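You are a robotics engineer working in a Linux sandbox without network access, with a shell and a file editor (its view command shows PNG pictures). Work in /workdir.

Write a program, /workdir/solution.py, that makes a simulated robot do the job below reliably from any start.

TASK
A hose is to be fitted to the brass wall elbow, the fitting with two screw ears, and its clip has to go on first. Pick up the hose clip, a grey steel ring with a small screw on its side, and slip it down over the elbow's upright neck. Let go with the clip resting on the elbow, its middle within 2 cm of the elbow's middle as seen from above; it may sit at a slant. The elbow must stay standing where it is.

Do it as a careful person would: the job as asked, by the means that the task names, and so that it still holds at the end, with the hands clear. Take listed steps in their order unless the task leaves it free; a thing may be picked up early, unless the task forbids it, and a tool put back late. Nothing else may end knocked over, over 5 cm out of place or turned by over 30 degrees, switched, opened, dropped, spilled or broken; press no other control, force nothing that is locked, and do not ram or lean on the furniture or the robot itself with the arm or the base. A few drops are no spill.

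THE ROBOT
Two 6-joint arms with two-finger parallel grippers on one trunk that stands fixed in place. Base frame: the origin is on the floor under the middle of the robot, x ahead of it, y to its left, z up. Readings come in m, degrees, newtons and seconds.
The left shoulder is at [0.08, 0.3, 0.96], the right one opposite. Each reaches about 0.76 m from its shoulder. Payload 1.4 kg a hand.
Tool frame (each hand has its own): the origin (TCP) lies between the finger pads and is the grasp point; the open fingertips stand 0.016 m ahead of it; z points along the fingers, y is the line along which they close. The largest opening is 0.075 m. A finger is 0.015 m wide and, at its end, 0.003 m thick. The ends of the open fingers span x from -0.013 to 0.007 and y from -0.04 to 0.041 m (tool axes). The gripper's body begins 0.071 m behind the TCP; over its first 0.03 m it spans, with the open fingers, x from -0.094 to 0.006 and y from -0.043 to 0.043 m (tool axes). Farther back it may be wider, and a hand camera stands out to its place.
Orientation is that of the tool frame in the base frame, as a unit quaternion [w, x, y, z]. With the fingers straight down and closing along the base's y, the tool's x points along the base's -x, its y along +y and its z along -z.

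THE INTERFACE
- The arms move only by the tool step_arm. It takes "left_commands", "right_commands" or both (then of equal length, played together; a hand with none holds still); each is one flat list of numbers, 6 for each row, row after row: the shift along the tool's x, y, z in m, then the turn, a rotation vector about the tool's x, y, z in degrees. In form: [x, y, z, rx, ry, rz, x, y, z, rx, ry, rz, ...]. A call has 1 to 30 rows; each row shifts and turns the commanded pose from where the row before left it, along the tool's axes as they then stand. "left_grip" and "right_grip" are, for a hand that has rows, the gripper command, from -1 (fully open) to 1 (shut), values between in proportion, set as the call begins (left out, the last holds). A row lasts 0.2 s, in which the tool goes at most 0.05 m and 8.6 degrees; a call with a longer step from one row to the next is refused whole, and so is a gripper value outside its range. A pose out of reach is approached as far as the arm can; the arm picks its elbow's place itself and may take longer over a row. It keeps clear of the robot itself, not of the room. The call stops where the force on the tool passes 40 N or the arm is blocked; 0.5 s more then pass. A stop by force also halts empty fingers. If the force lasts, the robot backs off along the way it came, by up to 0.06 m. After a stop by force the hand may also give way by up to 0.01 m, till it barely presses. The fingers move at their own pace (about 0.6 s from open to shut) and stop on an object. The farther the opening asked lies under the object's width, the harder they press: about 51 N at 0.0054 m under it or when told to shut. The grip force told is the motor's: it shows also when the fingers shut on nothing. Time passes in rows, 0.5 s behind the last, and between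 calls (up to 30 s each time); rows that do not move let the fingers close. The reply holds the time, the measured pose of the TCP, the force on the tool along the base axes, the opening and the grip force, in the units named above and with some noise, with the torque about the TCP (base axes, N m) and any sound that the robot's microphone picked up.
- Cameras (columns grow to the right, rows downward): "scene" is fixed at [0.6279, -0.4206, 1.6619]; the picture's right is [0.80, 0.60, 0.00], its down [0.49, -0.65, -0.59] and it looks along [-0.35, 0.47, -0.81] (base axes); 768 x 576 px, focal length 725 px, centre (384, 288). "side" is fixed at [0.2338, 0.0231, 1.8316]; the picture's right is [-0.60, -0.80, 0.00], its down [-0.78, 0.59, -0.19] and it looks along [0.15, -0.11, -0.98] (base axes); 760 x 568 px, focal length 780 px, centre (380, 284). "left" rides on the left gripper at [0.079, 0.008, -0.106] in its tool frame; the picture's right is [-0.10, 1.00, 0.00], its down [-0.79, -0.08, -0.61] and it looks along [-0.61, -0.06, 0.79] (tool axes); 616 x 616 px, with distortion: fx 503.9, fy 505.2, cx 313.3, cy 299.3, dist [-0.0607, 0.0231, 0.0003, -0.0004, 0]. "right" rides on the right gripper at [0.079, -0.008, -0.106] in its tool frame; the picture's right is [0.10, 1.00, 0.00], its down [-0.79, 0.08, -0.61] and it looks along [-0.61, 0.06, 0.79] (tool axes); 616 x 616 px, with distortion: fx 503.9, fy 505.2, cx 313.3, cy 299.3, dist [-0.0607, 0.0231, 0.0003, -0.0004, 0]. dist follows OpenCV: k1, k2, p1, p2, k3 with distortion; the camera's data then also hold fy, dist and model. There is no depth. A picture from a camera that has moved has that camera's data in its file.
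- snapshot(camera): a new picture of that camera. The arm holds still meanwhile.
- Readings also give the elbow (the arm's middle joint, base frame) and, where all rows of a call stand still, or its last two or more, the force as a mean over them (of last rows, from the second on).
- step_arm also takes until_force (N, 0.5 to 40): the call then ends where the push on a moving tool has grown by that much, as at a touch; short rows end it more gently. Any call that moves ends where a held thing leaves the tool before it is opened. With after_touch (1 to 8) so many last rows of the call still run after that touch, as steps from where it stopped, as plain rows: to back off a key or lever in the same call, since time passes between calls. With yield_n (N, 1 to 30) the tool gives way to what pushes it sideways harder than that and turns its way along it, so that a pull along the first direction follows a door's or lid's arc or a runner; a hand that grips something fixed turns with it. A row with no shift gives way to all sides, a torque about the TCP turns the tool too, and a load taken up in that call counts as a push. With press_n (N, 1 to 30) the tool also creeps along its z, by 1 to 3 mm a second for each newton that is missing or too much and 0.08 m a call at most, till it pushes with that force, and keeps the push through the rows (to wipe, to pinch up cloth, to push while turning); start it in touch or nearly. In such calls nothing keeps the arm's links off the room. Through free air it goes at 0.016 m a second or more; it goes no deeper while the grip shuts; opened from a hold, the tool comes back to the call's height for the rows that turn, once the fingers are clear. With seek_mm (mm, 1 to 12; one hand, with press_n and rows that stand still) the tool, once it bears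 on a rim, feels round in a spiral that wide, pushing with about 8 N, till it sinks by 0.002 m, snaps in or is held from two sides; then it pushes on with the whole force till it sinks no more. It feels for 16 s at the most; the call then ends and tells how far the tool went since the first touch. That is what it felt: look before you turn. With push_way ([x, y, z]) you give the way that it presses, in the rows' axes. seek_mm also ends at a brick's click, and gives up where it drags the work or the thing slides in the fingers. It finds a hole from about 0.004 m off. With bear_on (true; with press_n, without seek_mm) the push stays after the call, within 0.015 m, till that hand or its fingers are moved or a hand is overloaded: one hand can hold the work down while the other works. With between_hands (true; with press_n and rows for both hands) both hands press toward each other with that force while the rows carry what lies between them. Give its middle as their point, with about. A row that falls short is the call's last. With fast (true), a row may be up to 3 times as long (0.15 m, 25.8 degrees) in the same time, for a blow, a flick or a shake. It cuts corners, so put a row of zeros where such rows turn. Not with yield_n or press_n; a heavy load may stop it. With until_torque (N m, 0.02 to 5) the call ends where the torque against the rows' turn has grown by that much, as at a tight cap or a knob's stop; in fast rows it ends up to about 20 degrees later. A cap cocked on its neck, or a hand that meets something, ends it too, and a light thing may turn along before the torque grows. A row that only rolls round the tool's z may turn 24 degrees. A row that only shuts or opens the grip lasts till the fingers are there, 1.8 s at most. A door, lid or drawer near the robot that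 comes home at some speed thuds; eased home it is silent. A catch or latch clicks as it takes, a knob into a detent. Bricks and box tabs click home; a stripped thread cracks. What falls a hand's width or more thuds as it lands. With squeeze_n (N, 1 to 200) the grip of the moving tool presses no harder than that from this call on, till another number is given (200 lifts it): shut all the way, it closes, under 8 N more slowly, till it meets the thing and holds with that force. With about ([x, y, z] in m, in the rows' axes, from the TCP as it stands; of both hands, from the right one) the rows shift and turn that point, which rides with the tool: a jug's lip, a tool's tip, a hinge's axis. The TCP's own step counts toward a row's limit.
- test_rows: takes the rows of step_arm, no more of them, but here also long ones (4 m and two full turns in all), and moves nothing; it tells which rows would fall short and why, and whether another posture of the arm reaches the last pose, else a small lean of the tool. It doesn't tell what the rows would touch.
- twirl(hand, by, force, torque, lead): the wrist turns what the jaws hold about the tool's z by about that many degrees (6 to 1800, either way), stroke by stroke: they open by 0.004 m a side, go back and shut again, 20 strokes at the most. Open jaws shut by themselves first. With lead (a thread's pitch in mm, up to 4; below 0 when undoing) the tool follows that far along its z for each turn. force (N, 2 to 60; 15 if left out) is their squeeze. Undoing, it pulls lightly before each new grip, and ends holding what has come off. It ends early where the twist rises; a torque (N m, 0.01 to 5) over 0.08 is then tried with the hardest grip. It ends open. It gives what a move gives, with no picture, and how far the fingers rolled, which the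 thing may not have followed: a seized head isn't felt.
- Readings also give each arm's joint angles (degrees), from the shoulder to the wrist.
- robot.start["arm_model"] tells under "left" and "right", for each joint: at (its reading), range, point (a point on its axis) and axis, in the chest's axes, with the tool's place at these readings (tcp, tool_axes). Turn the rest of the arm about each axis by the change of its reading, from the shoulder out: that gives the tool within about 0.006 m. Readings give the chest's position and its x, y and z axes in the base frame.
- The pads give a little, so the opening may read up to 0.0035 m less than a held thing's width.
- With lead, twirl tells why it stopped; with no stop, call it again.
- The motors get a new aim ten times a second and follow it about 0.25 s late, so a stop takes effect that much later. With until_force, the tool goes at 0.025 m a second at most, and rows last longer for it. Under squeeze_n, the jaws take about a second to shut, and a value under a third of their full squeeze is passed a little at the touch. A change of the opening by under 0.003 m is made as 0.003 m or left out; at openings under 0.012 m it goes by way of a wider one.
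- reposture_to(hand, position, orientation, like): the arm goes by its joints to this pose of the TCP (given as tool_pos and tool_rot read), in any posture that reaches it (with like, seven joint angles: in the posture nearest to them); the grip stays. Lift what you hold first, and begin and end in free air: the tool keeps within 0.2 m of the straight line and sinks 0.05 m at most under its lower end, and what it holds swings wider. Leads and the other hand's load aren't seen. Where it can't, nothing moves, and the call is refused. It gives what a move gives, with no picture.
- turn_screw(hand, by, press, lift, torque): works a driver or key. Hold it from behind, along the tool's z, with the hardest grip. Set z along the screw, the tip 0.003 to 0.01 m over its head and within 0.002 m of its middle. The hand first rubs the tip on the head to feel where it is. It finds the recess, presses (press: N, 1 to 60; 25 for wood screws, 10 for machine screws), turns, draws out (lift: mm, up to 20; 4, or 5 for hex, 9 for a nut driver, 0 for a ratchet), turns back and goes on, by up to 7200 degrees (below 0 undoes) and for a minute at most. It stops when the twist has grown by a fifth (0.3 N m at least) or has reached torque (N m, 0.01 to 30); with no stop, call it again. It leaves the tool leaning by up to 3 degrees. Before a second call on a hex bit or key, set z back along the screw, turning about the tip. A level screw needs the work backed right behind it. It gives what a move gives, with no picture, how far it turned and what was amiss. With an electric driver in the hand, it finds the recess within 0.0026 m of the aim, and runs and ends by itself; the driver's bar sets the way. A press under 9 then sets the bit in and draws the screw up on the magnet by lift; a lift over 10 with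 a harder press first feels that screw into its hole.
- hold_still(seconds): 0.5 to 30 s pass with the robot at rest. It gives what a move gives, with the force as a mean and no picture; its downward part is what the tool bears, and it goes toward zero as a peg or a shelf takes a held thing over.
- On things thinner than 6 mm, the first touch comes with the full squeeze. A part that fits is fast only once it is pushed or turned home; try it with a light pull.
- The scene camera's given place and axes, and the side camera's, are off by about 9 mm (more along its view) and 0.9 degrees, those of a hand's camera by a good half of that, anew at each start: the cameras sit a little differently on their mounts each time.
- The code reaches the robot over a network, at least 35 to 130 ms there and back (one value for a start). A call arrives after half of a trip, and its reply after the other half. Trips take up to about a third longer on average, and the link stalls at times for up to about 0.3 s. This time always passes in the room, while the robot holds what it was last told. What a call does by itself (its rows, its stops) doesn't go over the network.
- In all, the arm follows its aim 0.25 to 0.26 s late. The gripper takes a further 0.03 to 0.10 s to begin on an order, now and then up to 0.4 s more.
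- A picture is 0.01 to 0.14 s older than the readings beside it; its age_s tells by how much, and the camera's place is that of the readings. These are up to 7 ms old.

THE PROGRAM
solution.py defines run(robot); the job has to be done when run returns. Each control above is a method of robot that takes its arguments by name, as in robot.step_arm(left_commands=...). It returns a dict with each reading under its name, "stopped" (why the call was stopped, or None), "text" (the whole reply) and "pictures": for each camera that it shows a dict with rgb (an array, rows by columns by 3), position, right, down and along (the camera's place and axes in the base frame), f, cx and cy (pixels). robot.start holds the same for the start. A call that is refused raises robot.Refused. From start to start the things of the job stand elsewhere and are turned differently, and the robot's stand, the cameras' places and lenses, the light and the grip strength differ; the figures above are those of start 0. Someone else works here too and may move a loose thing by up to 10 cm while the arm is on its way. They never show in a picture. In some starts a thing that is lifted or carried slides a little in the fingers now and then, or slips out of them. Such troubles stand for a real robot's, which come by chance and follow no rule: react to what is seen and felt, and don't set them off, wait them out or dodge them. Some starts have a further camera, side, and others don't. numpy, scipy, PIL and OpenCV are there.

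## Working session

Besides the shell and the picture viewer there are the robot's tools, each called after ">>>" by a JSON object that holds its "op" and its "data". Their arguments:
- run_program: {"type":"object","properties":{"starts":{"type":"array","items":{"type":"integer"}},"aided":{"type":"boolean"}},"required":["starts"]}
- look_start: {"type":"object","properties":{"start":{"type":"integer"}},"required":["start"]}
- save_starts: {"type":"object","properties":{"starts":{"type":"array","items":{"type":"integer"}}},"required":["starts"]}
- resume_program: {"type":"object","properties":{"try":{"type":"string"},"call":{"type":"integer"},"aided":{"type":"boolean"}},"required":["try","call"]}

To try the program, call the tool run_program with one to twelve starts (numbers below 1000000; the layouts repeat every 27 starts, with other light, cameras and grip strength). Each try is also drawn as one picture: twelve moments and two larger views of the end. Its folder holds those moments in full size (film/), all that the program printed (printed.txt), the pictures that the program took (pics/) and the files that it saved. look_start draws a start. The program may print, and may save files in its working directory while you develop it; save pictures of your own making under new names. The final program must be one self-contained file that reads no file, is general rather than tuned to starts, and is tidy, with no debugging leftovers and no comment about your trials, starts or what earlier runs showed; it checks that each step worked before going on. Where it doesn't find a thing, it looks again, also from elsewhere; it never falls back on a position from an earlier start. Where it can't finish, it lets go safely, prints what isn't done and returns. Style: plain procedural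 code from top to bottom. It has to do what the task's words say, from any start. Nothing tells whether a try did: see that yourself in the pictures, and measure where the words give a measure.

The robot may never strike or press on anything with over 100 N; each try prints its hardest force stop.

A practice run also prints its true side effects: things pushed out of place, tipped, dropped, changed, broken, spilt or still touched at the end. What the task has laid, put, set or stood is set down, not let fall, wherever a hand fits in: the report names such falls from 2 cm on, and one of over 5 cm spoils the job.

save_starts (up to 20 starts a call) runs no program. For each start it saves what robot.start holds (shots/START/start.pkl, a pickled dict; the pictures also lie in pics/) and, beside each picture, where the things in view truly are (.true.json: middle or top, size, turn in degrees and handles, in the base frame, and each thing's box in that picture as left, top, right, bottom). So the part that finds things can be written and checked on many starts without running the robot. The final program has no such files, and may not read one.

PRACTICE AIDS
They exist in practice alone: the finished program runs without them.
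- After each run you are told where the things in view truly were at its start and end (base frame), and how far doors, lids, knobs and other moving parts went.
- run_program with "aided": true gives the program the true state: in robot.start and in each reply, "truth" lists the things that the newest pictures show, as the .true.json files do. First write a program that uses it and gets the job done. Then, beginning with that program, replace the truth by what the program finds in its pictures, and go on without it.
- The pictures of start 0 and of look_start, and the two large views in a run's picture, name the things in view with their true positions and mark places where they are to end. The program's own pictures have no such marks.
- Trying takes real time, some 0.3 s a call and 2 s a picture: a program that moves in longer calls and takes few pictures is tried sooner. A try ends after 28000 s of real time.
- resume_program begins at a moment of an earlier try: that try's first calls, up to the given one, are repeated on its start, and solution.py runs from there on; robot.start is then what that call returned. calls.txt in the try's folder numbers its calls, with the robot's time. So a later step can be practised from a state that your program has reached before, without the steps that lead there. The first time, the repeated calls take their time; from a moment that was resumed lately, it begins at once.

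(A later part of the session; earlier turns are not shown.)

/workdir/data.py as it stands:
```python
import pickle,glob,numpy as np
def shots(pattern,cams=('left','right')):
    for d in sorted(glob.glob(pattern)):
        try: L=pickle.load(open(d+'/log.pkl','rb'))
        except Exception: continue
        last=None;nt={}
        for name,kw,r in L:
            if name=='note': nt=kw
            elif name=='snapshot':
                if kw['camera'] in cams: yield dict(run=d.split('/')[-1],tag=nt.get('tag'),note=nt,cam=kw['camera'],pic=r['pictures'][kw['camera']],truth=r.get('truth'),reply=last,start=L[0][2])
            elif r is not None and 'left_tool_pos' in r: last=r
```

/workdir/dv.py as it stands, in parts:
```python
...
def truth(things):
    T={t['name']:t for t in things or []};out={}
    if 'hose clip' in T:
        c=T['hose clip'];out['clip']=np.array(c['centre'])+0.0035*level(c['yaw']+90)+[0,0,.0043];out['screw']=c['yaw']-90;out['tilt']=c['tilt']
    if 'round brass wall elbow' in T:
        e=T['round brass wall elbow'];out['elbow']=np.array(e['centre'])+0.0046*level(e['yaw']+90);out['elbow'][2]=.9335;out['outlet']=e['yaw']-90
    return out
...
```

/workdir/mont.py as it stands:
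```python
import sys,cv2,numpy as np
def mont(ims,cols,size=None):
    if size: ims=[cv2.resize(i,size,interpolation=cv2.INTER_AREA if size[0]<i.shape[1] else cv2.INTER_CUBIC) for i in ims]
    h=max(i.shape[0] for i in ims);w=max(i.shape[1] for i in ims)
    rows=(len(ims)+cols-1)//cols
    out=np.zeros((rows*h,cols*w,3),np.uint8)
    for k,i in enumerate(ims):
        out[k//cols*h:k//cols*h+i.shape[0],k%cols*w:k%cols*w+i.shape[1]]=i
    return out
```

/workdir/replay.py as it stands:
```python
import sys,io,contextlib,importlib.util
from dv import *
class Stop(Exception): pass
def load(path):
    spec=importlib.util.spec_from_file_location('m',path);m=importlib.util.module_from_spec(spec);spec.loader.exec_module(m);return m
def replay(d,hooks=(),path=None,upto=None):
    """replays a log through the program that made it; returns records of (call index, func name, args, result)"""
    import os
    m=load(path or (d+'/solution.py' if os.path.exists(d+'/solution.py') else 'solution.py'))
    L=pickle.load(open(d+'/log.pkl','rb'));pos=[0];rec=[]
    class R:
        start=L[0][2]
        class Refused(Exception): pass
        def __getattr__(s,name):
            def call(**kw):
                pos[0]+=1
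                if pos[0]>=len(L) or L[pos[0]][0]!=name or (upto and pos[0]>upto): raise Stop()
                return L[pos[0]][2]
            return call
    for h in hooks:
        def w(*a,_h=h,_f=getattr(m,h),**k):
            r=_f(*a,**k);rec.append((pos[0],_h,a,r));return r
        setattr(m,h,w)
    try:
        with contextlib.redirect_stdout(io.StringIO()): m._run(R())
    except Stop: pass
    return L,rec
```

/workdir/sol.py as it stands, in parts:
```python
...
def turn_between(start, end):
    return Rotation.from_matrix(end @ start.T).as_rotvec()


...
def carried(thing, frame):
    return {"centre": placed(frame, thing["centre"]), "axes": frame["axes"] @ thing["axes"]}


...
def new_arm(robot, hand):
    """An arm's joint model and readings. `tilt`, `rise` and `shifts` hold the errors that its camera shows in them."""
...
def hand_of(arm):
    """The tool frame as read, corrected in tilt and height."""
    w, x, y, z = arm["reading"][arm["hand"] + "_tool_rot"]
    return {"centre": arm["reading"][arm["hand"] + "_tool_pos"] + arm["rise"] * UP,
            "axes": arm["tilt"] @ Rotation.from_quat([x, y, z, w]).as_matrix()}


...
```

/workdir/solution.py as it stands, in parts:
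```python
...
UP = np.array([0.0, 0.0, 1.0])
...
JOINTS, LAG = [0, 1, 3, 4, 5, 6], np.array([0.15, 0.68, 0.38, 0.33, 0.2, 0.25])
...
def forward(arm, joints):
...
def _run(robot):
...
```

```bash
cd /workdir && export OMP_NUM_THREADS=1; python t85.py runs/025_start233 0 90; head -70 runs/025_start233/trace.txt
```

```text
7 seen [ 481.1 -243.4  958.6] slant 11.5 score 0.57 -> tilt [ 0.1 11.5  0. ] rise -12.6 shift [-2.3 -4.5  5.4] [ 7.2  7.4 86.6 63.3 90.2  0.8]
10 seen [ 561.6 -265.4  919.8] slant 2.3 score 0.51 -> tilt [ 2.1 12.6  0. ] rise -21.5 shift [-2.2 -4.5  5.1] [ 5.  17.5 73.8 55.8 90.6 -0.8]
Reaching for the clip with the right hand.
  at [ 0.6 -0.3] 22 42
12 seen [ 560.3 -255.3  911.3] slant 0.2 score 0.58 -> tilt [ 2.  12.7  0. ] rise -23.1 shift [-2.1 -4.4  4.8] [  8.6  21.1  75.2  51.6 102.3  20.8]
  fingertips 74.3 mm over the counter, 9.8 mm off the way, score 0.58
14 seen [ 561.6 -256.6  910.6] slant 0.2 score 0.67 -> tilt [ 2.1 12.7  0. ] rise -23.9 shift [-2.1 -4.4  4.8] [  8.3  26.8  71.8  48.8 102.2  20.8]
  fingertips 52.9 mm over the counter, 3.1 mm off the way, score 0.67
16 seen [ 563.4 -258.1  909.7] slant 0.1 score 0.72 -> tilt [ 2.2 12.7  0. ] rise -23.9 shift [-2.1 -4.4  4.8] [  7.4  29.7  72.9  44.7 102.   20.1]
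  fingertips 29.1 mm over the counter, 2.8 mm off the way, score 0.72
19 seen [ 563.8 -258.3  909.8] slant 0.1 score 0.74 -> tilt [ 2.2 12.6  0. ] rise -24.0 shift [-2.1 -4.4  4.8] [  7.3  31.1  73.3  43.  102.   19.8]
  fingertips 18.0 mm over the counter, 1.5 mm off the way, score 0.74
21 seen [ 564.1 -258.5  909.8] slant 0.1 score 0.73 -> tilt [ 2.3 12.7  0. ] rise -24.2 shift [-2.1 -4.4  4.8] [  7.1  31.3  74.3  41.5 101.9  19.7]
  fingertips 12.4 mm over the counter, 1.3 mm off the way, score 0.73
23 seen [ 564.6 -258.9  911.1] slant 0.0 score 0.73 -> tilt [ 2.3 12.7  0. ] rise -25.6 shift [-2.1 -4.4  4.8] [  7.   31.2  76.2  40.1 101.9  19.4]
  fingertips 2.2 mm over the counter, 1.8 mm off the way, score 0.73
  TOSS 1
The clip is not in the fingers.
39 seen [ 648.6 -224.8  924. ] slant 0.9 score 0.47 -> tilt [ 2.  11.9  0. ] rise -40.9 shift [-2.1 -4.4  4.8] [ 8.3 33.5 48.7 59.7 94.6 -0.6]
Reaching for the clip with the right hand.
  at [ 0.7 -0.2] 31 90
41 seen [ 646.5 -218.2  899.6] slant 1.0 score 0.49 -> tilt [ 1.3 11.1  0. ] rise -31.6 shift [-2.1 -4.4  4.8] [ 14.6  40.3  45.8  57.4 112.6  30.3]
  fingertips 77.6 mm over the counter, 7.8 mm off the way, score 0.49
43 seen [ 661.2 -221.6  926.7] slant 2.2 score 0.53 -> tilt [ 0.8 13.3  0. ] rise -47.3 shift [-2.1 -4.4  4.8] [ 13.4  47.1  39.4  55.9 111.9  31. ]
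  fingertips 39.6 mm over the counter, 19.9 mm off the way, score 0.53
The clip is not where it was, or the way to it is blocked.
Reaching for the clip with the right hand.
  at [ 0.7 -0.2] 34 90
50 seen [ 621.6 -220.6  868.8] slant 5.9 score 0.54 -> tilt [1.9 7.6 0. ] rise -9.3 shift [-2.1 -4.4  4.8] [ 15.8  35.8  51.9  51.2 114.1  30.7]
The clip is not where it was, or the way to it is blocked.
Reaching for the clip with the right hand.
  at [ 0.6 -0.2] 31 162
The clip is not where it was, or the way to it is blocked.
56 seen [ 654.9 -226.4  936.5] slant 2.8 score 0.48 -> tilt [ 2.4 10.3  0. ] rise -32.5 shift [-2.1 -4.4  4.8] [ 7.6 37.5 45.4 61.5 92.7 -1.1]
Reaching for the clip with the right hand.
  at [ 0.7 -0.2] 31 90
58 seen [ 650.5 -217.4  910.7] slant 1.4 score 0.48 -> tilt [ 1.3 11.1  0. ] rise -33.1 shift [-2.1 -4.4  4.8] [ 14.7  41.3  42.5  60.4 112.5  30.9]
  fingertips 80.6 mm over the counter, 7.8 mm off the way, score 0.48
60 seen [ 666.5 -221.2  938.2] slant 4.1 score 0.50 -> tilt [ 0.5 15.1  0. ] rise -58.8 shift [-2.1 -4.4  4.8] [ 13.7  48.5  37.3  57.7 112.1  30. ]
  fingertips 24.0 mm over the counter, 41.5 mm off the way, score 0.50
The clip is not where it was, or the way to it is blocked.
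Reaching for the clip with the right hand.
  at [ 0.7 -0.2] 34 90
The clip is not where it was, or the way to it is blocked.
73 seen [ 659.9 -227.5  922. ] slant 1.4 score 0.46 -> tilt [ 1.9 15.4  0. ] rise -71.0 shift [-2.1 -4.4  4.8] [ 6.8 38.6 34.  67.  92.2  0.6]
Reaching for the clip with the right hand.
  at [ 0.7 -0.2] 34 90
The clip is not where it was, or the way to it is blocked.
79 seen [ 632.7 -225.6  870.9] slant 5.1 score 0.51 -> tilt [ 1.8 10.3  0. ] rise -38.1 shift [-2.1 -4.4  4.8] [ 8.4 32.2 43.3 60.5 94.4 -0.9]
Reaching for the clip with the right hand.
  at [ 0.6 -0.2] 31 90
81 seen [ 652.4 -217.9  906.2] slant 1.2 score 0.47 -> tilt [ 1.5 11.4  0. ] rise -33.4 shift [-2.1 -4.4  4.8] [ 14.8  41.6  41.1  62.3 112.5  32.1]
  fingertips 81.9 mm over the counter, 9.5 mm off the way, score 0.47
83 seen [ 606.6 -233.7  908.8] slant 2.0 score 0.62 -> tilt [0.4 9.7 0. ] rise -32.7 shift [-2.1 -4.4  4.8] [ 13.6  47.1  40.6  56.7 112.1  31.5]
The clip is not where it was, or the way to it is blocked.
Reaching for the clip with the right hand.
  at [ 0.6 -0.2] 22 162
86 seen [ 598.6 -247.6  903.3] slant 1.2 score 0.59 -> tilt [1.5 9.2 0. ] rise -26.6 shift [-2.1 -4.4  4.8] [ 6.  39.1 44.6 65.4 88.  -9.4]
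  fingertips 79.3 mm over the counter, 13.3 mm off the way, score 0.59
88 seen [ 598.2 -246.7  909.3] slant 0.2 score 0.64 -> tilt [1.5 9.1 0. ] rise -26.3 shift [-2.1 -4.4  4.8] [ 5.6 40.8 49.  60.  87.8 -9.5]
  fingertips 47.0 mm over the counter, 2.9 mm off the way, score 0.64
[10] Reaching for the clip with the right hand.
[10]   at [ 0.56  -0.262] 22 42
[12]   fingertips 74.3 mm over the counter, 9.8 mm off the way, score 0.58
[14]   fingertips 52.9 mm over the counter, 3.1 mm off the way, score 0.67
[16]   fingertips 29.1 mm over the counter, 2.8 mm off the way, score 0.72
[19]   fingertips 18.0 mm over the counter, 1.5 mm off the way, score 0.74
[21]   fingertips 12.4 mm over the counter, 1.3 mm off the way, score 0.73
[23]   fingertips 2.2 mm over the counter, 1.8 mm off the way, score 0.73
[34]   TOSS 1
[34] The clip is not in the fingers.
[39] Reaching for the clip with the right hand.
[39]   at [ 0.65  -0.225] 31 90
[41]   fingertips 77.6 mm over the counter, 7.8 mm off the way, score 0.49
[43]   fingertips 39.6 mm over the counter, 19.9 mm off the way, score 0.53
[46] The clip is not where it was, or the way to it is blocked.
[48] Reaching for the clip with the right hand.
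[48]   at [ 0.659 -0.222] 34 90
[50] The clip is not where it was, or the way to it is blocked.
[50] Reaching for the clip with the right hand.
[50]   at [ 0.634 -0.218] 31 162
[52] The clip is not where it was, or the way to it is blocked.
[56] Reaching for the clip with the right hand.
[56]   at [ 0.65  -0.225] 31 90
[58]   fingertips 80.6 mm over the counter, 7.8 mm off the way, score 0.48
[60]   fingertips 24.0 mm over the counter, 41.5 mm off the way, score 0.50
[63] The clip is not where it was, or the way to it is blocked.
[65] Reaching for the clip with the right hand.
[65]   at [ 0.664 -0.221] 34 90
[67] The clip is not where it was, or the way to it is blocked.
[73] Reaching for the clip with the right hand.
[73]   at [ 0.659 -0.225] 34 90
[75] The clip is not where it was, or the way to it is blocked.
[79] Reaching for the clip with the right hand.
[79]   at [ 0.647 -0.226] 31 90
[81]   fingertips 81.9 mm over the counter, 9.5 mm off the way, score 0.47
[83] The clip is not where it was, or the way to it is blocked.
[84] Reaching for the clip with the right hand.
[84]   at [ 0.608 -0.235] 22 162
[86]   fingertips 79.3 mm over the counter, 13.3 mm off the way, score 0.59
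[88]   fingertips 47.0 mm over the counter, 2.9 mm off the way, score 0.64
[91]   fingertips 27.6 mm over the counter, 1.5 mm off the way, score 0.68
[93]   fingertips 9.5 mm over the counter, 2.4 mm off the way, score 0.69
[95]   fingertips 14.9 mm over the counter, 6.6 mm off the way, score 0.67
[97]   fingertips 10.1 mm over the counter, 1.6 mm off the way, score 0.71
[99]   fingertips 11.0 mm over the counter, 1.8 mm off the way, score 0.70
[101]   fingertips 3.4 mm over the counter, 0.4 mm off the way, score 0.71
[103]   fingertips 1.1 mm over the counter, 0.9 mm off the way, score 0.71
[113]   TOSS 2
[113] The clip is not in the fingers.
[118] Reaching for the clip with the right hand.
[118]   at [ 0.608 -0.344] 22 -90
[120]   fingertips 67.9 mm over the counter, 12.5 mm off the way, score 0.57
[122]   fingertips 48.5 mm over the counter, 8.7 mm off the way, score 0.63
[125]   fingertips 39.7 mm over the counter, 0.4 mm off the way, score 0.66
[127]   fingertips 22.7 mm over the counter, 1.9 mm off the way, score 0.72
[129]   fingertips 6.8 mm over the counter, 0.6 mm off the way, score 0.73
[131]   fingertips 3.2 mm over the counter, 0.7 mm off the way, score 0.73
[133]   fingertips 7.5 mm over the counter, 1.8 mm off the way, score 0.73
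[135]   fingertips 2.0 mm over the counter, 0.5 mm off the way, score 0.73
[145]   TOSS 3
[145] The clip is not in the fingers.
[150] Reaching for the clip with the right hand.
[150]   at [ 0.587 -0.316] 22 -28
[152]   fingertips 69.2 mm over the counter, 11.0 mm off the way, score 0.57
[154]   fingertips 45.3 mm over the counter, 4.3 mm off the way, score 0.67
[157]   fingertips 30.5 mm over the counter, 9.3 mm off the way, score 0.69
[159]   fingertips 28.0 mm over the counter, 4.5 mm off the way, score 0.75
[161]   fingertips 16.4 mm over the counter, 1.9 mm off the way, score 0.75
[163]   fingertips 14.3 mm over the counter, 1.4 mm off the way, score 0.76
[165]   fingertips 4.5 mm over the counter, 1.8 mm off the way, score 0.77
```

```bash
cd /workdir && export OMP_NUM_THREADS=1; cat > t86.py <<'E'
# motion of the hand camera between a move's reply and the following snapshot
import sys
from dv import *
np.set_printoptions(precision=1,suppress=True,linewidth=200)
d=sys.argv[1];a,b=int(sys.argv[2]),int(sys.argv[3])
L=pickle.load(open(d+'/log.pkl','rb'))
class R: start=L[0][2]
arms={h:new_arm(R,h) for h in('left','right')}
for i,(n,kw,r) in enumerate(L):
    if n in('step_arm','hold_still'):
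        for h in arms: arms[h]['reading']=r
    if n=='snapshot' and kw['camera'] in arms and a<=i<b:
        h=kw['camera'];p=r['pictures'][h];c=carried(arms[h]['camera'],hand_of(arms[h]))
        ax=np.array([p['right'],p['down'],p['along']]).T
        print(i,(np.array(p['position'])-c['centre'])*1e3,np.degrees(turn_between(c['axes'],Rotation.from_matrix(ax).as_matrix())),p.get('age_s'),[k for k in r if k not in('pictures','truth')] if i==a else '', r.get(h+'_joint angles'),arms[h]['reading'][h+'_joint angles'])
E
python t86.py runs/025_start233 12 104
```

```text
12 [ 0.4 -0.3  0.7] [-0.  -0.  -0.1] 0.034 ['stopped', 'text', 'taken'] None [8.6, 21.1, 0.0, 75.2, 51.6, 102.3, 20.8]
14 [ 0.1 -0.6  0.8] [-0.  -0.1  0.2] 0.046  None [8.3, 26.8, 0.0, 71.8, 48.8, 102.2, 20.8]
16 [ 0.2 -0.4  1. ] [-0.  0.  0.] 0.026  None [7.4, 29.7, 0.0, 72.9, 44.7, 102.0, 20.1]
19 [ 0.2 -0.6  0.8] [-0.1 -0.   0.1] 0.038  None [7.3, 31.1, 0.0, 73.3, 43.0, 102.0, 19.8]
21 [ 0.2 -0.5  0.9] [0.  0.1 0.1] 0.043  None [7.1, 31.3, 0.0, 74.3, 41.5, 101.9, 19.7]
23 [-0.  -0.4  0.9] [-0.1 -0.   0. ] 0.026  None [7.0, 31.2, 0.0, 76.2, 40.1, 101.9, 19.4]
26 [ 0.  -0.7  1.1] [-0.   0.   0.2] 0.049  None [7.0, 31.1, 0.0, 76.2, 40.1, 101.8, 19.4]
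39 [-0.2 -0.   0.3] [-0.2  0.2  0.1] 0.032  None [8.3, 33.5, 0.0, 48.7, 59.7, 94.6, -0.6]
41 [ 0.  -0.6  0.9] [-0.1  0.   0. ] 0.043  None [14.6, 40.3, 0.0, 45.8, 57.4, 112.6, 30.3]
43 [-0.6 -0.9 -0.3] [-0.1  0.3  0. ] 0.024  None [13.4, 47.1, 0.0, 39.4, 55.9, 111.9, 31.0]
50 [ 0.5 -0.6 -0.4] [-0.1  0.3  0.1] 0.049  None [15.8, 35.8, 0.0, 51.9, 51.2, 114.1, 30.7]
52 [-0.6  1.1  0.3] [-0.2  0.3  0. ] 0.053  None [0.8, 40.8, 0.0, 45.0, 62.2, 69.8, -41.9]
56 [0.1 0.1 0.8] [-0.   0.   0.1] 0.033  None [7.6, 37.5, 0.0, 45.4, 61.5, 92.7, -1.1]
58 [ 0.1 -0.6  1.2] [-0.1  0.1  0.1] 0.046  None [14.7, 41.3, 0.0, 42.5, 60.4, 112.5, 30.9]
60 [-0.2 -0.8  1.3] [-0.   0.   0.1] 0.043  None [13.7, 48.5, 0.0, 37.3, 57.7, 112.1, 30.0]
67 [ 0.3 -0.6  0.8] [-0.1 -0.1  0.1] 0.034  None [15.5, 35.8, 0.0, 49.0, 51.9, 114.0, 30.5]
73 [ 0.  -0.   1.3] [-0.1 -0.1  0.1] 0.045  None [6.8, 38.6, 0.0, 34.0, 67.0, 92.2, 0.6]
75 [ 0.4 -0.3  2.3] [-0.  -0.3  0.1] 0.053  None [15.9, 34.4, 0.0, 48.8, 54.3, 114.7, 29.2]
79 [ 0.2 -0.3  1.5] [-0.1 -0.1  0. ] 0.037  None [8.4, 32.2, 0.0, 43.3, 60.5, 94.4, -0.9]
81 [ 0.3 -0.6  0.5] [0.  0.  0.1] 0.028  None [14.8, 41.6, 0.0, 41.1, 62.3, 112.5, 32.1]
83 [-0.2 -0.6  1. ] [-0.1  0.   0.1] 0.037  None [13.6, 47.1, 0.0, 40.6, 56.7, 112.1, 31.5]
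86 [ 0.2 -0.3  2.3] [ 0.1 -0.1  0.1] 0.056  None [6.0, 39.1, 0.0, 44.6, 65.4, 88.0, -9.4]
88 [0.  0.1 0.7] [-0.1 -0.   0.1] 0.031  None [5.6, 40.8, 0.0, 49.0, 60.0, 87.8, -9.5]
91 [0.4 0.  0.6] [-0.1  0.1  0.1] 0.041  None [5.5, 46.3, 0.0, 44.0, 59.1, 87.6, -9.7]
93 [-0.   0.1  0.9] [-0.1  0.   0.1] 0.025  None [5.6, 46.5, 0.0, 47.5, 56.9, 87.7, -9.6]
95 [0.1 0.4 0.7] [-0.1  0.  -0. ] 0.039  None [6.1, 43.8, 0.0, 52.1, 52.4, 89.0, -9.5]
97 [0.3 0.2 0.5] [-0.1  0.   0. ] 0.045  None [6.6, 42.0, 0.0, 55.9, 51.0, 89.1, -9.2]
99 [-0.   0.3  0.6] [-0.1 -0.  -0. ] 0.042  None [6.5, 42.0, 0.0, 56.4, 49.9, 89.0, -9.3]
101 [0.3 0.  0.6] [-0.1  0.   0. ] 0.049  None [6.6, 42.2, 0.0, 57.2, 49.5, 89.1, -9.3]
103 [0.2 0.1 0.4] [-0.1 -0.1  0. ] 0.042  None [6.5, 42.2, 0.0, 57.8, 48.8, 89.1, -9.3]
```

```bash
cd /workdir && cat devlog.py; sed -n 50,66p runs/025_start233/calls.txt | cut -c1-200; cat dv.py | head -60
```

```text
def run(robot):
    import pickle, traceback
    log = [("start", {}, robot.start)]
    class Spy:
        start = robot.start
        Refused = robot.Refused
        def __getattr__(self, name):
            def call(**kw):
                r = getattr(robot, name)(**kw)
                log.append((name, kw, r))
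                return r
            return call
    global DEVLOG
    DEVLOG = log
    import builtins
    lines = []
    globals()["print"] = lambda *a: lines.append(f"[{len(log) - 1}] " + " ".join(map(str, a)))
    try:
        _run(Spy())
    finally:
        open("trace.txt", "w").write("\n".join(lines) + "\n")
        builtins.print(" | ".join(l[:60] for l in lines if "]   " not in l)[-500:])
        pickle.dump(log, open("log.pkl", "wb"))
50 91.7 s snapshot
51 99.6 s step_arm
52 99.7 s snapshot
53 103.5 s snapshot
54 104.0 s snapshot
55 107.0 s step_arm
56 107.0 s snapshot
57 112.5 s step_arm
58 112.5 s snapshot
59 117.7 s step_arm
60 117.7 s snapshot
61 123.5 s step_arm
62 125.0 s step_arm
63 127.1 s hold_still
64 129.2 s step_arm
65 130.4 s step_arm
66 131.7 s step_arm
from sol import *
from data import *
from mont import mont
def truth(things):
    T={t['name']:t for t in things or []};out={}
    if 'hose clip' in T:
        c=T['hose clip'];out['clip']=np.array(c['centre'])+0.0035*level(c['yaw']+90)+[0,0,.0043];out['screw']=c['yaw']-90;out['tilt']=c['tilt']
    if 'round brass wall elbow' in T:
        e=T['round brass wall elbow'];out['elbow']=np.array(e['centre'])+0.0046*level(e['yaw']+90);out['elbow'][2]=.9335;out['outlet']=e['yaw']-90
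    return out
def crop(pic,view,things,r=110,k=3,txt='',c=None,flip=True):
    im=pic['rgb'][:,:,::-1].copy()
    if c is None: c=np.round(project(view,things[0][1]['centre']-[0,0,.008]))
    c=np.clip(c,0,np.array(im.shape[1::-1])-1)
    im=cv2.resize(cv2.getRectSubPix(im,(2*r+1,2*r+1),tuple(map(float,c))),None,fx=k,fy=k,interpolation=cv2.INTER_CUBIC)
    for (sh,t),col in zip(things,[(0,255,0),(255,0,255),(0,200,255),(255,255,0)]):
        if 'centre' not in t: continue
        see=lambda p:project(view,placed(t,p))
        for p in see(sh(see)[:,:3]):
            q=((p-c+r+.5)*k-.5)*16;cv2.circle(im,(int(q[0]),int(q[1])),9,col,-1,cv2.LINE_AA,4)
    if flip: im=im[::-1,::-1].copy()
    cv2.putText(im,txt,(5,18),0,.5,(0,255,255),1,cv2.LINE_AA)
    return im
```

```bash
cd /workdir && cp solution.py solution_toss.py && cat > exp_swing.py <<'E'
import pickle
def run(robot):
    log=[("start",{},robot.start)]
    def call(name,**kw):
        r=getattr(robot,name)(**kw);log.append((name,kw,r));return r
    for k in range(14): call("snapshot",camera="right")
    call("hold_still",seconds=2)
    for k in range(3): call("snapshot",camera="right")
    call("snapshot",camera="scene");call("snapshot",camera="side")
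    pickle.dump(log,open("log.pkl","wb"))
E
cp exp_swing.py solution.py
```

```text
(no output)
```

>>> {"op": "resume_program", "data": {"try": "025_start233", "call": 59, "aided": true}}

```text
start 233: the program ran to its end; ended at 121 s after 20 calls; force stops 1, the hardest at 40 N; side effects: none; picture: runs/026_start233/film.png
truly, at the start (base frame, m): hose clip middle [0.564, -0.268, 0.906], turned 36.0 degrees; round brass wall elbow middle [0.46, -0.245, 0.917], turned -130.0 degrees; left door of the right cupboard middle [0.429, -0.201, 0.505], turned to 0.0 degrees (shut 0.0, open 108.0); right door of the left cupboard middle [0.429, 0.201, 0.505], turned to 0.0 degrees (shut 0.0, open 108.0); copper coupling middle [0.725, -0.144, 0.909], turned -90.0 degrees; copper coupling middle [0.701, -0.088, 0.909], turned -67.0 degrees; short copper tube middle [0.516, -0.695, 0.912], turned -92.0 degrees
truly, at the end (base frame, m): hose clip middle [0.64, -0.239, 0.906], turned -20.0 degrees; round brass wall elbow middle [0.459, -0.245, 0.917], turned -130.0 degrees; copper coupling middle [0.725, -0.144, 0.909], turned -90.0 degrees; copper coupling middle [0.723, -0.12, 0.909], turned 178.0 degrees; copper coupling middle [0.76, -0.194, 0.909], turned -93.0 degrees; copper coupling middle [0.747, -0.147, 0.909], turned -71.0 degrees; copper coupling middle [0.701, -0.088, 0.909], turned -67.0 degrees; copper coupling middle [0.724, -0.097, 0.909], turned -90.0 degrees; copper slip coupling middle [0.769, -0.167, 0.909], turned -163.0 degrees; copper coupling middle [0.766, -0.144, 0.909], turned -73.0 degrees; copper coupling middle [0.689, -0.053, 0.909], turned -113.0 degrees; copper coupling middle [0.761, -0.117,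 0.909], turned -72.0 degrees; copper coupling middle [0.79, -0.185, 0.909], turned -58.0 degrees; copper coupling middle [0.748, -0.097, 0.909], turned -168.0 degrees; copper coupling middle [0.707, -0.059, 0.909], turned -111.0 degrees; copper coupling middle [0.725, -0.066, 0.909], turned -112.0 degrees
truly, parts that move: left door of the right cupboard turns from 0 (shut) to 108 (open) degrees: 0 at the start, 0 to 0 on the way, 0 at the end; right door of the left cupboard turns from 0 (shut) to 108 (open) degrees: 0 at the start, 0 to 0 on the way, 0 at the end; scale power key slides from 0 (shut) to 2 (open) mm: -0 at the start, -0 to -0 on the way, -0 at the end; tare key slides from 0 (shut) to 2 (open) mm: -0 at the start, -0 to -0 on the way, -0 at the end
```

```bash
cd /workdir && export OMP_NUM_THREADS=1; cat > t87.py <<'E'
import sys
from dv import *
L=pickle.load(open(sys.argv[1]+'/log.pkl','rb'))
ims=[];g0=None
for i,(n,kw,r) in enumerate(L):
    if n=='snapshot' and kw['camera']=='right':
        p=r['pictures']['right'];g=p['rgb'].mean(2).astype(np.float32)[:300]
        if g0 is None:g0=g
        print(i,r.get('taken'),p['age_s'],np.round(np.array(p['position'])*1e3,1),np.round(cv2.phaseCorrelate(g0,g)[0],1))
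        if i in(1,4,17): ims.append(p['rgb'][:,:,::-1])
    elif n!='snapshot':print(i,n,r['clock'],r['right_joint angles'],r['right_wrist_force'])
    else: cv2.imwrite('v/%s.png'%kw['camera'],r['pictures'][kw['camera']]['rgb'][:,:,::-1])
cv2.imwrite('v/a.png',np.hstack(ims))
E
python t87.py runs/026_start233
```

```text
0 start 117.7 [13.7, 48.5, 0.0, 37.3, 57.7, 112.1, 30.0] [-14.4, -3.2, -6.1]
1  0.043 [ 496.8 -163.9 1027. ] [0.5 0. ]
2  0.056 [ 497.  -164.1 1026.5] [1.2 0.3]
3  0.026 [ 496.1 -164.2 1026.1] [ 0.7 -0.2]
4  0.029 [ 495.6 -164.4 1026.5] [ 0.4 -0.1]
5  0.055 [ 495.2 -164.5 1026.5] [0.4 0. ]
6  0.048 [ 494.7 -164.3 1026.7] [ 0.5 -0. ]
7  0.051 [ 494.6 -164.4 1026.7] [0.6 0. ]
8  0.044 [ 494.5 -164.4 1026.7] [0.5 0. ]
9  0.047 [ 494.5 -164.4 1026.8] [0.5 0. ]
10  0.04 [ 494.5 -164.4 1026.8] [ 0.5 -0. ]
11  0.043 [ 494.4 -164.4 1026.7] [ 0.5 -0. ]
12  0.036 [ 494.4 -164.4 1026.7] [ 0.5 -0. ]
13  0.029 [ 494.4 -164.4 1026.7] [0.5 0.1]
14  0.032 [ 494.6 -164.4 1027. ] [0.5 0. ]
15 hold_still 121.2 [13.7, 48.7, 0.0, 36.7, 58.6, 112.1, 30.0] [-12.2, -3.4, -5.2]
16  0.053 [ 495.5 -164.6 1028. ] [0.5 0. ]
17  0.056 [ 495.5 -164.7 1028. ] [ 0.4 -0. ]
18  0.049 [ 495.5 -164.7 1028. ] [ 0.3 -0.1]
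```

View /workdir/v/scene.png

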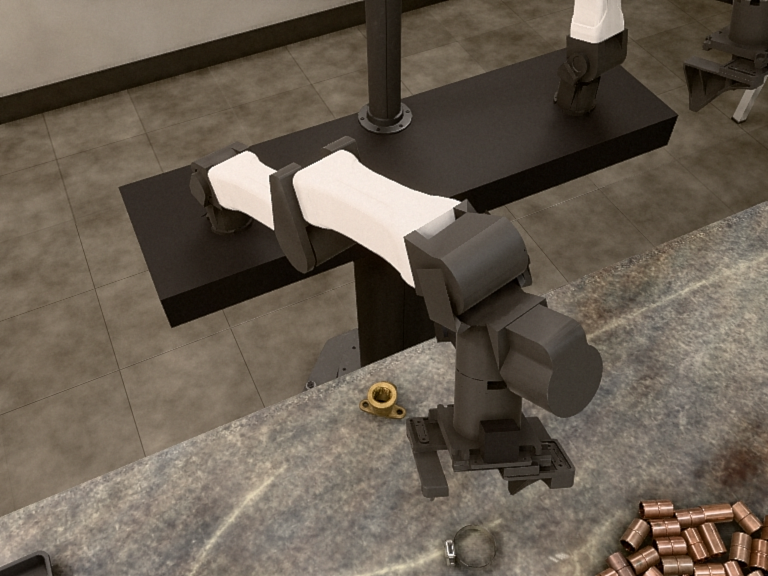

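```bash
cd /workdir && export OMP_NUM_THREADS=1; cat replay.py; cat > t88.py <<'E'
# true minus read joints, from looks at the clip on the counter, with the joints' extra torques
from replay import *
np.set_printoptions(precision=1,suppress=True,linewidth=200,sign=' ',floatmode='fixed')
d=sys.argv[1];a,b=int(sys.argv[2]),int(sys.argv[3])
m=load(d+'/solution.py');L=pickle.load(open(d+'/log.pkl','rb'));pos=[0]
class R:
    start=L[0][2]
    class Refused(Exception): pass
    def __getattr__(s,name):
        def call(**kw):
            pos[0]+=1
            if pos[0]>b or L[pos[0]][0]!=name: raise Stop()
            return L[pos[0]][2]
        return call
al=m.align
def align(arm,thing,h):
    r=al(arm,thing,h);i=pos[0]
    T=truth(L[i][2].get('truth'));key='clip' if h<.02 else 'elbow'
    if i>=a and key in T:
        hd=arm['hand'];q=np.array(arm['reading'][hd+'_joint angles'])[JOINTS];J=forward(arm,q)[2]
        dp=T[key]-r['centre']+arm['rise']*UP;dr=turn_between(np.eye(3),arm['tilt'])
        W=np.array([1,1,1,.1,.1,0])
        dq=np.degrees(np.linalg.lstsq(np.vstack([W[:,None]*J,1e-3*np.eye(6)]),np.r_[W*np.r_[dp,dr],np.zeros(6)],rcond=None)[0])
        tau=J.T@np.r_[arm['reading'][hd+'_wrist_force'],arm['reading'][hd+'_torque']]
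        print(i,key[0],'q',q[1:4],'dp',dp*1e3,'tilt',np.degrees(dr[:2]),'dq',dq[1:4],'tau',tau[1:4])
    return r
m.align=align;m.print=lambda *a:0
try: m._run(R())
except Stop: pass
E
python t88.py runs/025_start233 0 260
```

```text
import sys,io,contextlib,importlib.util
from dv import *
class Stop(Exception): pass
def load(path):
    spec=importlib.util.spec_from_file_location('m',path);m=importlib.util.module_from_spec(spec);spec.loader.exec_module(m);return m
def replay(d,hooks=(),path=None,upto=None):
    """replays a log through the program that made it; returns records of (call index, func name, args, result)"""
    import os
    m=load(path or (d+'/solution.py' if os.path.exists(d+'/solution.py') else 'solution.py'))
    L=pickle.load(open(d+'/log.pkl','rb'));pos=[0];rec=[]
    class R:
        start=L[0][2]
        class Refused(Exception): pass
        def __getattr__(s,name):
            def call(**kw):
                pos[0]+=1
                if pos[0]>=len(L) or L[pos[0]][0]!=name or (upto and pos[0]>upto): raise Stop()
                return L[pos[0]][2]
            return call
    for h in hooks:
        def w(*a,_h=h,_f=getattr(m,h),**k):
            r=_f(*a,**k);rec.append((pos[0],_h,a,r));return r
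        setattr(m,h,w)
    try:
        with contextlib.redirect_stdout(io.StringIO()): m._run(R())
    except Stop: pass
    return L,rec
7 e q [  7.4  86.6  63.3] dp [ -2.8  -4.7 -12.6] tilt [  0.1  11.5] dq [  9.7 -10.5  12.2] tau [ 0.8  2.3  1.6]
10 c q [ 17.5  73.8  55.8] dp [  2.4  -3.4 -20.9] tilt [  2.1  12.6] dq [ 12.4 -16.2  16.2] tau [-0.2 -0.1  0.0]
12 c q [ 21.1  75.2  51.6] dp [  1.8  -9.7 -22.5] tilt [  2.0  12.7] dq [ 11.1 -14.9  15.0] tau [ 1.3  2.8  2.1]
14 c q [ 26.8  71.8  48.8] dp [  0.3  -8.8 -23.3] tilt [  2.1  12.7] dq [ 11.1 -15.7  15.7] tau [ 1.1  2.3  1.8]
16 c q [ 29.7  72.9  44.7] dp [ -1.4  -7.1 -23.3] tilt [  2.2  12.7] dq [ 10.7 -15.7  16.2] tau [-0.3  0.4  0.6]
19 c q [ 31.1  73.3  43.0] dp [ -1.8  -6.9 -23.4] tilt [  2.2  12.6] dq [ 10.5 -15.6  16.1] tau [ 0.1  0.9  0.9]
21 c q [ 31.3  74.3  41.5] dp [ -2.1  -6.7 -23.6] tilt [  2.3  12.7] dq [ 10.5 -15.6  16.3] tau [-0.7 -0.0  0.3]
23 c q [ 31.2  76.2  40.1] dp [ -2.7  -6.2 -25.0] tilt [  2.3  12.7] dq [ 10.3 -14.9  15.9] tau [-1.0 -2.8 -2.1]
39 c q [ 33.5  48.7  59.7] dp [ -8.9 -10.4 -40.3] tilt [  2.0  11.9] dq [  9.1 -10.6  12.9] tau [ 1.8  3.5  3.1]
41 c q [ 40.3  45.8  57.4] dp [ -6.4 -16.6 -31.0] tilt [  1.3  11.1] dq [ 5.9 -7.5  8.8] tau [ 1.4  2.1  1.7]
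43 c q [ 47.1  39.4  55.9] dp [-18.3 -13.8 -46.7] tilt [  0.8  13.3] dq [ 5.0 -4.1  9.0] tau [ 1.2  1.4  1.1]
50 c q [ 35.8  51.9  51.2] dp [  7.1 -17.4  -8.7] tilt [ 1.9  7.6] dq [  5.8 -11.1   8.6] tau [-2.0 -3.4 -2.8]
56 c q [ 37.5  45.4  61.5] dp [ -9.2 -10.2 -31.9] tilt [  2.4  10.3] dq [  8.6 -11.2  12.5] tau [-1.3 -2.2 -1.9]
58 c q [ 41.3  42.5  60.4] dp [ -8.1 -16.7 -32.5] tilt [  1.3  11.1] dq [ 5.4 -6.3  8.1] tau [-1.5 -2.2 -1.9]
60 c q [ 48.5  37.3  57.7] dp [-23.3 -14.2 -58.2] tilt [  0.5  15.1] dq [ 5.0 -2.1  8.9] tau [ 2.3  4.0  3.8]
73 c q [ 38.6  34.0  67.0] dp [-18.2 -10.4 -70.4] tilt [  1.9  15.4] dq [ 7.2 -2.6 10.5] tau [ 2.2  3.1  2.9]
79 c q [ 32.2  43.3  60.5] dp [ -5.3  -9.9 -37.5] tilt [  1.8  10.3] dq [ 8.1 -9.7 11.5] tau [ 2.2  3.2  2.7]
81 c q [ 41.6  41.1  62.3] dp [ -9.5 -17.4 -32.8] tilt [  1.5  11.4] dq [ 5.2 -6.1  8.2] tau [ 1.9  3.5  3.3]
83 c q [ 47.1  40.6  56.7] dp [-14.5 -15.1 -32.1] tilt [ 0.4  9.7] dq [ 3.3 -2.6  6.5] tau [ 1.3  2.9  3.0]
86 c q [ 39.1  44.6  65.4] dp [-13.5  -5.9 -26.0] tilt [ 1.5  9.2] dq [ 6.9 -8.8 10.8] tau [ 2.5  3.8  3.1]
88 c q [ 40.8  49.0  60.0] dp [-12.5  -5.2 -25.7] tilt [ 1.5  9.1] dq [ 7.1 -9.1 10.8] tau [-1.0 -1.3 -0.9]
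91 c q [ 46.3  44.0  59.1] dp [-16.2  -6.0 -27.0] tilt [ 1.6  9.0] dq [ 6.3 -7.9 10.3] tau [ 1.5  2.7  2.4]
93 c q [ 46.5  47.5  56.9] dp [-14.1  -6.5 -26.3] tilt [ 1.6  9.1] dq [ 7.2 -9.4 11.0] tau [-2.0 -3.8 -3.4]
95 c q [ 43.8  52.1  52.4] dp [-10.5  -9.1 -25.9] tilt [ 1.5  8.8] dq [ 7.4 -9.9 11.2] tau [-1.5 -3.2 -2.9]
97 c q [ 42.0  55.9  51.0] dp [ -9.2  -9.1 -25.9] tilt [ 1.5  9.1] dq [  7.7 -10.3  11.4] tau [-1.4 -2.6 -2.2]
99 c q [ 42.0  56.4  49.9] dp [ -9.0  -9.0 -23.8] tilt [ 1.4  8.9] dq [  7.6 -10.6  11.7] tau [ 0.3  0.8  0.8]
101 c q [ 42.2  57.2  49.5] dp [ -8.7  -8.9 -25.3] tilt [ 1.5  9.1] dq [  7.8 -10.7  11.7] tau [-1.1 -1.9 -1.5]
103 c q [ 42.2  57.8  48.8] dp [ -8.7  -8.4 -25.2] tilt [ 1.5  9.0] dq [  7.7 -10.4  11.5] tau [-0.7 -2.1 -1.9]
118 c q [ 31.8  48.3  67.5] dp [ -4.7  12.5 -26.2] tilt [-0.7 11.0] dq [ 11.9 -16.9  15.9] tau [-0.1 -0.7 -0.8]
120 c q [ 37.2  51.0  61.8] dp [ -7.3  11.8 -22.9] tilt [  0.1  10.6] dq [ 10.2 -15.0  14.5] tau [-0.8 -1.4 -1.2]
122 c q [ 42.6  46.8  57.6] dp [-10.4   6.9 -26.1] tilt [-0.1 10.3] dq [  9.8 -14.7  14.6] tau [ 2.6  4.2  3.6]
125 c q [ 43.4  47.2  56.6] dp [-10.7   5.3 -26.4] tilt [-0.3 10.4] dq [  9.8 -14.8  14.7] tau [ 1.1  2.3  2.1]
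127 c q [ 46.2  46.3  54.5] dp [-11.9   4.0 -26.5] tilt [-0.4 10.2] dq [  9.6 -14.7  14.7] tau [ 2.5  4.0  3.5]
129 c q [ 46.4  49.1  52.6] dp [-11.1   3.3 -27.0] tilt [-0.3 10.3] dq [  9.8 -14.8  14.8] tau [-1.1 -2.0 -1.8]
131 c q [ 45.9  50.9  51.0] dp [-10.3   2.8 -27.0] tilt [-0.4 10.5] dq [ 10.0 -15.2  15.1] tau [-1.2 -2.8 -2.6]
133 c q [ 45.8  50.3  51.2] dp [-10.2   3.0 -27.0] tilt [-0.3 10.3] dq [  9.9 -15.1  14.9] tau [-0.8 -1.7 -1.6]
135 c q [ 45.3  52.3  50.3] dp [ -9.4   2.7 -26.3] tilt [-0.4 10.4] dq [ 10.0 -15.2  15.1] tau [-1.4 -2.7 -2.3]
150 c q [ 26.0  57.1  63.1] dp [  3.5   5.4 -22.7] tilt [  0.5  12.8] dq [ 15.7 -23.2  20.3] tau [ 1.5  3.1  2.6]
152 c q [ 26.8  68.0  51.9] dp [  1.2   7.8 -22.8] tilt [  0.4  12.8] dq [ 13.3 -19.4  18.7] tau [-1.1 -2.4 -1.8]
154 c q [ 32.8  64.8  47.5] dp [ -0.3   4.7 -24.1] tilt [  0.3  12.8] dq [ 13.4 -20.7  19.9] tau [ 1.3  2.9  2.3]
157 c q [ 34.2  65.8  46.0] dp [ -1.6   2.1 -22.9] tilt [  0.3  12.8] dq [ 13.2 -20.7  20.3] tau [ 0.1  1.1  1.1]
159 c q [ 37.4  61.1  46.8] dp [ -2.4   0.9 -24.7] tilt [  0.2  12.9] dq [ 13.8 -22.1  21.1] tau [ 0.3  1.4  1.4]
161 c q [ 37.5  62.9  45.8] dp [ -3.2   0.3 -26.5] tilt [  0.0  12.9] dq [ 13.4 -20.9  20.3] tau [-1.0 -2.9 -2.5]
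163 c q [ 37.4  64.1  44.0] dp [ -2.7   0.1 -24.8] tilt [  0.0  12.8] dq [ 13.1 -20.9  20.4] tau [-1.3 -1.4 -0.8]
165 c q [ 37.5  65.6  43.1] dp [ -3.2   0.8 -25.8] tilt [-0.0 13.0] dq [ 13.0 -20.4  20.2] tau [-0.3 -1.6 -1.5]
167 c q [ 37.6  66.3  42.2] dp [ -2.8   1.1 -24.0] tilt [  0.0  12.9] dq [ 12.9 -20.6  20.5] tau [-0.3  0.7  0.8]
169 c q [ 36.8  67.8  40.2] dp [ -2.9   1.4 -26.6] tilt [  0.1  13.0] dq [ 12.7 -19.8  20.1] tau [-0.7 -2.4 -2.0]
184 c q [ 30.1  52.7  61.3] dp [ -0.2  14.8 -26.0] tilt [  0.3  11.6] dq [ 13.1 -19.3  17.8] tau [ 1.8  2.9  2.3]
186 c q [ 39.3  47.4  60.4] dp [ -9.6  14.4 -33.0] tilt [  0.8  12.6] dq [ 12.8 -18.7  18.5] tau [ 2.4  3.7  3.1]
188 c q [ 47.0  38.5  60.2] dp [-20.6  12.5 -39.8] tilt [  0.8  12.8] dq [ 10.7 -15.1  17.2] tau [ 0.4  0.8  0.9]
195 c q [ 39.0  45.5  61.3] dp [ -1.5   9.9 -13.2] tilt [-0.1  8.5] dq [ 11.9 -20.4  17.0] tau [-1.4 -3.2 -3.1]
197 c q [ 40.7  43.3  63.9] dp [-11.1  10.6 -29.7] tilt [  0.5  12.0] dq [ 12.9 -19.6  18.6] tau [ 0.6  1.0  1.0]
199 c q [ 48.3  38.2  60.9] dp [-19.1  11.2 -32.4] tilt [  0.5  11.3] dq [  9.9 -14.6  16.0] tau [ 1.1  1.2  0.9]
206 c q [ 39.5  44.3  61.5] dp [ -1.7  10.2 -12.7] tilt [-0.1  7.9] dq [ 11.1 -19.3  15.9] tau [-2.4 -3.8 -3.3]
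208 c q [ 38.9  53.0  54.5] dp [ -5.4  11.9 -27.4] tilt [  0.4  11.4] dq [ 12.1 -18.3  17.6] tau [-1.0 -1.6 -1.2]
211 c q [ 42.8  49.5  50.6] dp [ -7.5  10.9 -29.6] tilt [  0.2  11.3] dq [ 11.8 -18.4  17.9] tau [-0.6 -0.4 -0.2]
213 c q [ 43.3  51.3  49.1] dp [ -7.5   9.3 -28.4] tilt [  0.3  11.4] dq [ 11.8 -18.7  18.2] tau [-1.3 -2.1 -1.7]
215 c q [ 45.0  48.6  49.5] dp [ -8.7   9.3 -29.0] tilt [  0.3  11.3] dq [ 11.8 -18.9  18.3] tau [ 1.6  2.7  2.3]
217 c q [ 44.9  52.3  46.8] dp [ -8.2   8.7 -29.7] tilt [  0.3  11.3] dq [ 11.4 -17.8  17.6] tau [-1.3 -3.4 -3.2]
219 c q [ 44.7  52.7  46.2] dp [ -7.7   6.7 -27.6] tilt [  0.2  11.3] dq [ 11.5 -18.6  18.2] tau [ 0.7  1.2  1.0]
221 c q [ 44.7  54.2  45.3] dp [ -7.6   6.4 -29.2] tilt [  0.3  11.4] dq [ 11.5 -18.1  17.9] tau [-1.0 -2.3 -2.0]
236 c q [ 20.6  64.7  60.1] dp [  4.8   9.3 -22.6] tilt [  0.6  12.5] dq [ 13.9 -19.2  17.8] tau [ 0.7  1.7  1.3]
238 c q [ 27.2  67.4  55.6] dp [  1.3  13.8 -19.5] tilt [  1.4  11.9] dq [ 11.5 -16.5  15.5] tau [ 0.6  1.8  1.6]
240 c q [ 31.3  66.6  50.4] dp [ -0.6   8.1 -22.2] tilt [  1.0  12.1] dq [ 11.5 -17.1  16.3] tau [ 1.6  3.2  2.5]
243 c q [ 32.8  67.0  48.5] dp [ -1.2   6.6 -22.4] tilt [  0.6  11.9] dq [ 11.4 -17.0  16.4] tau [-0.5 -0.8 -0.5]
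245 c q [ 34.5  67.4  46.1] dp [ -1.6   5.4 -22.4] tilt [  0.7  12.0] dq [ 11.4 -17.4  16.9] tau [ 0.1  0.8  0.8]
247 c q [ 35.0  68.2  44.4] dp [ -2.2   5.2 -22.7] tilt [  0.4  12.0] dq [ 11.1 -17.1  16.8] tau [-1.0 -0.6 -0.1]
249 c q [ 35.1  69.5  43.8] dp [ -2.6   4.7 -24.0] tilt [  0.5  12.2] dq [ 11.2 -16.8  16.7] tau [-0.1 -1.8 -1.7]
251 c q [ 35.2  70.0  42.8] dp [ -2.3   4.7 -22.6] tilt [  0.4  12.0] dq [ 11.0 -16.9  16.8] tau [-0.2  0.0  0.2]
253 c q [ 35.2  70.2  42.7] dp [ -2.6   4.8 -24.2] tilt [  0.5  12.2] dq [ 11.1 -16.7  16.8] tau [-0.7 -2.7 -2.4]
```

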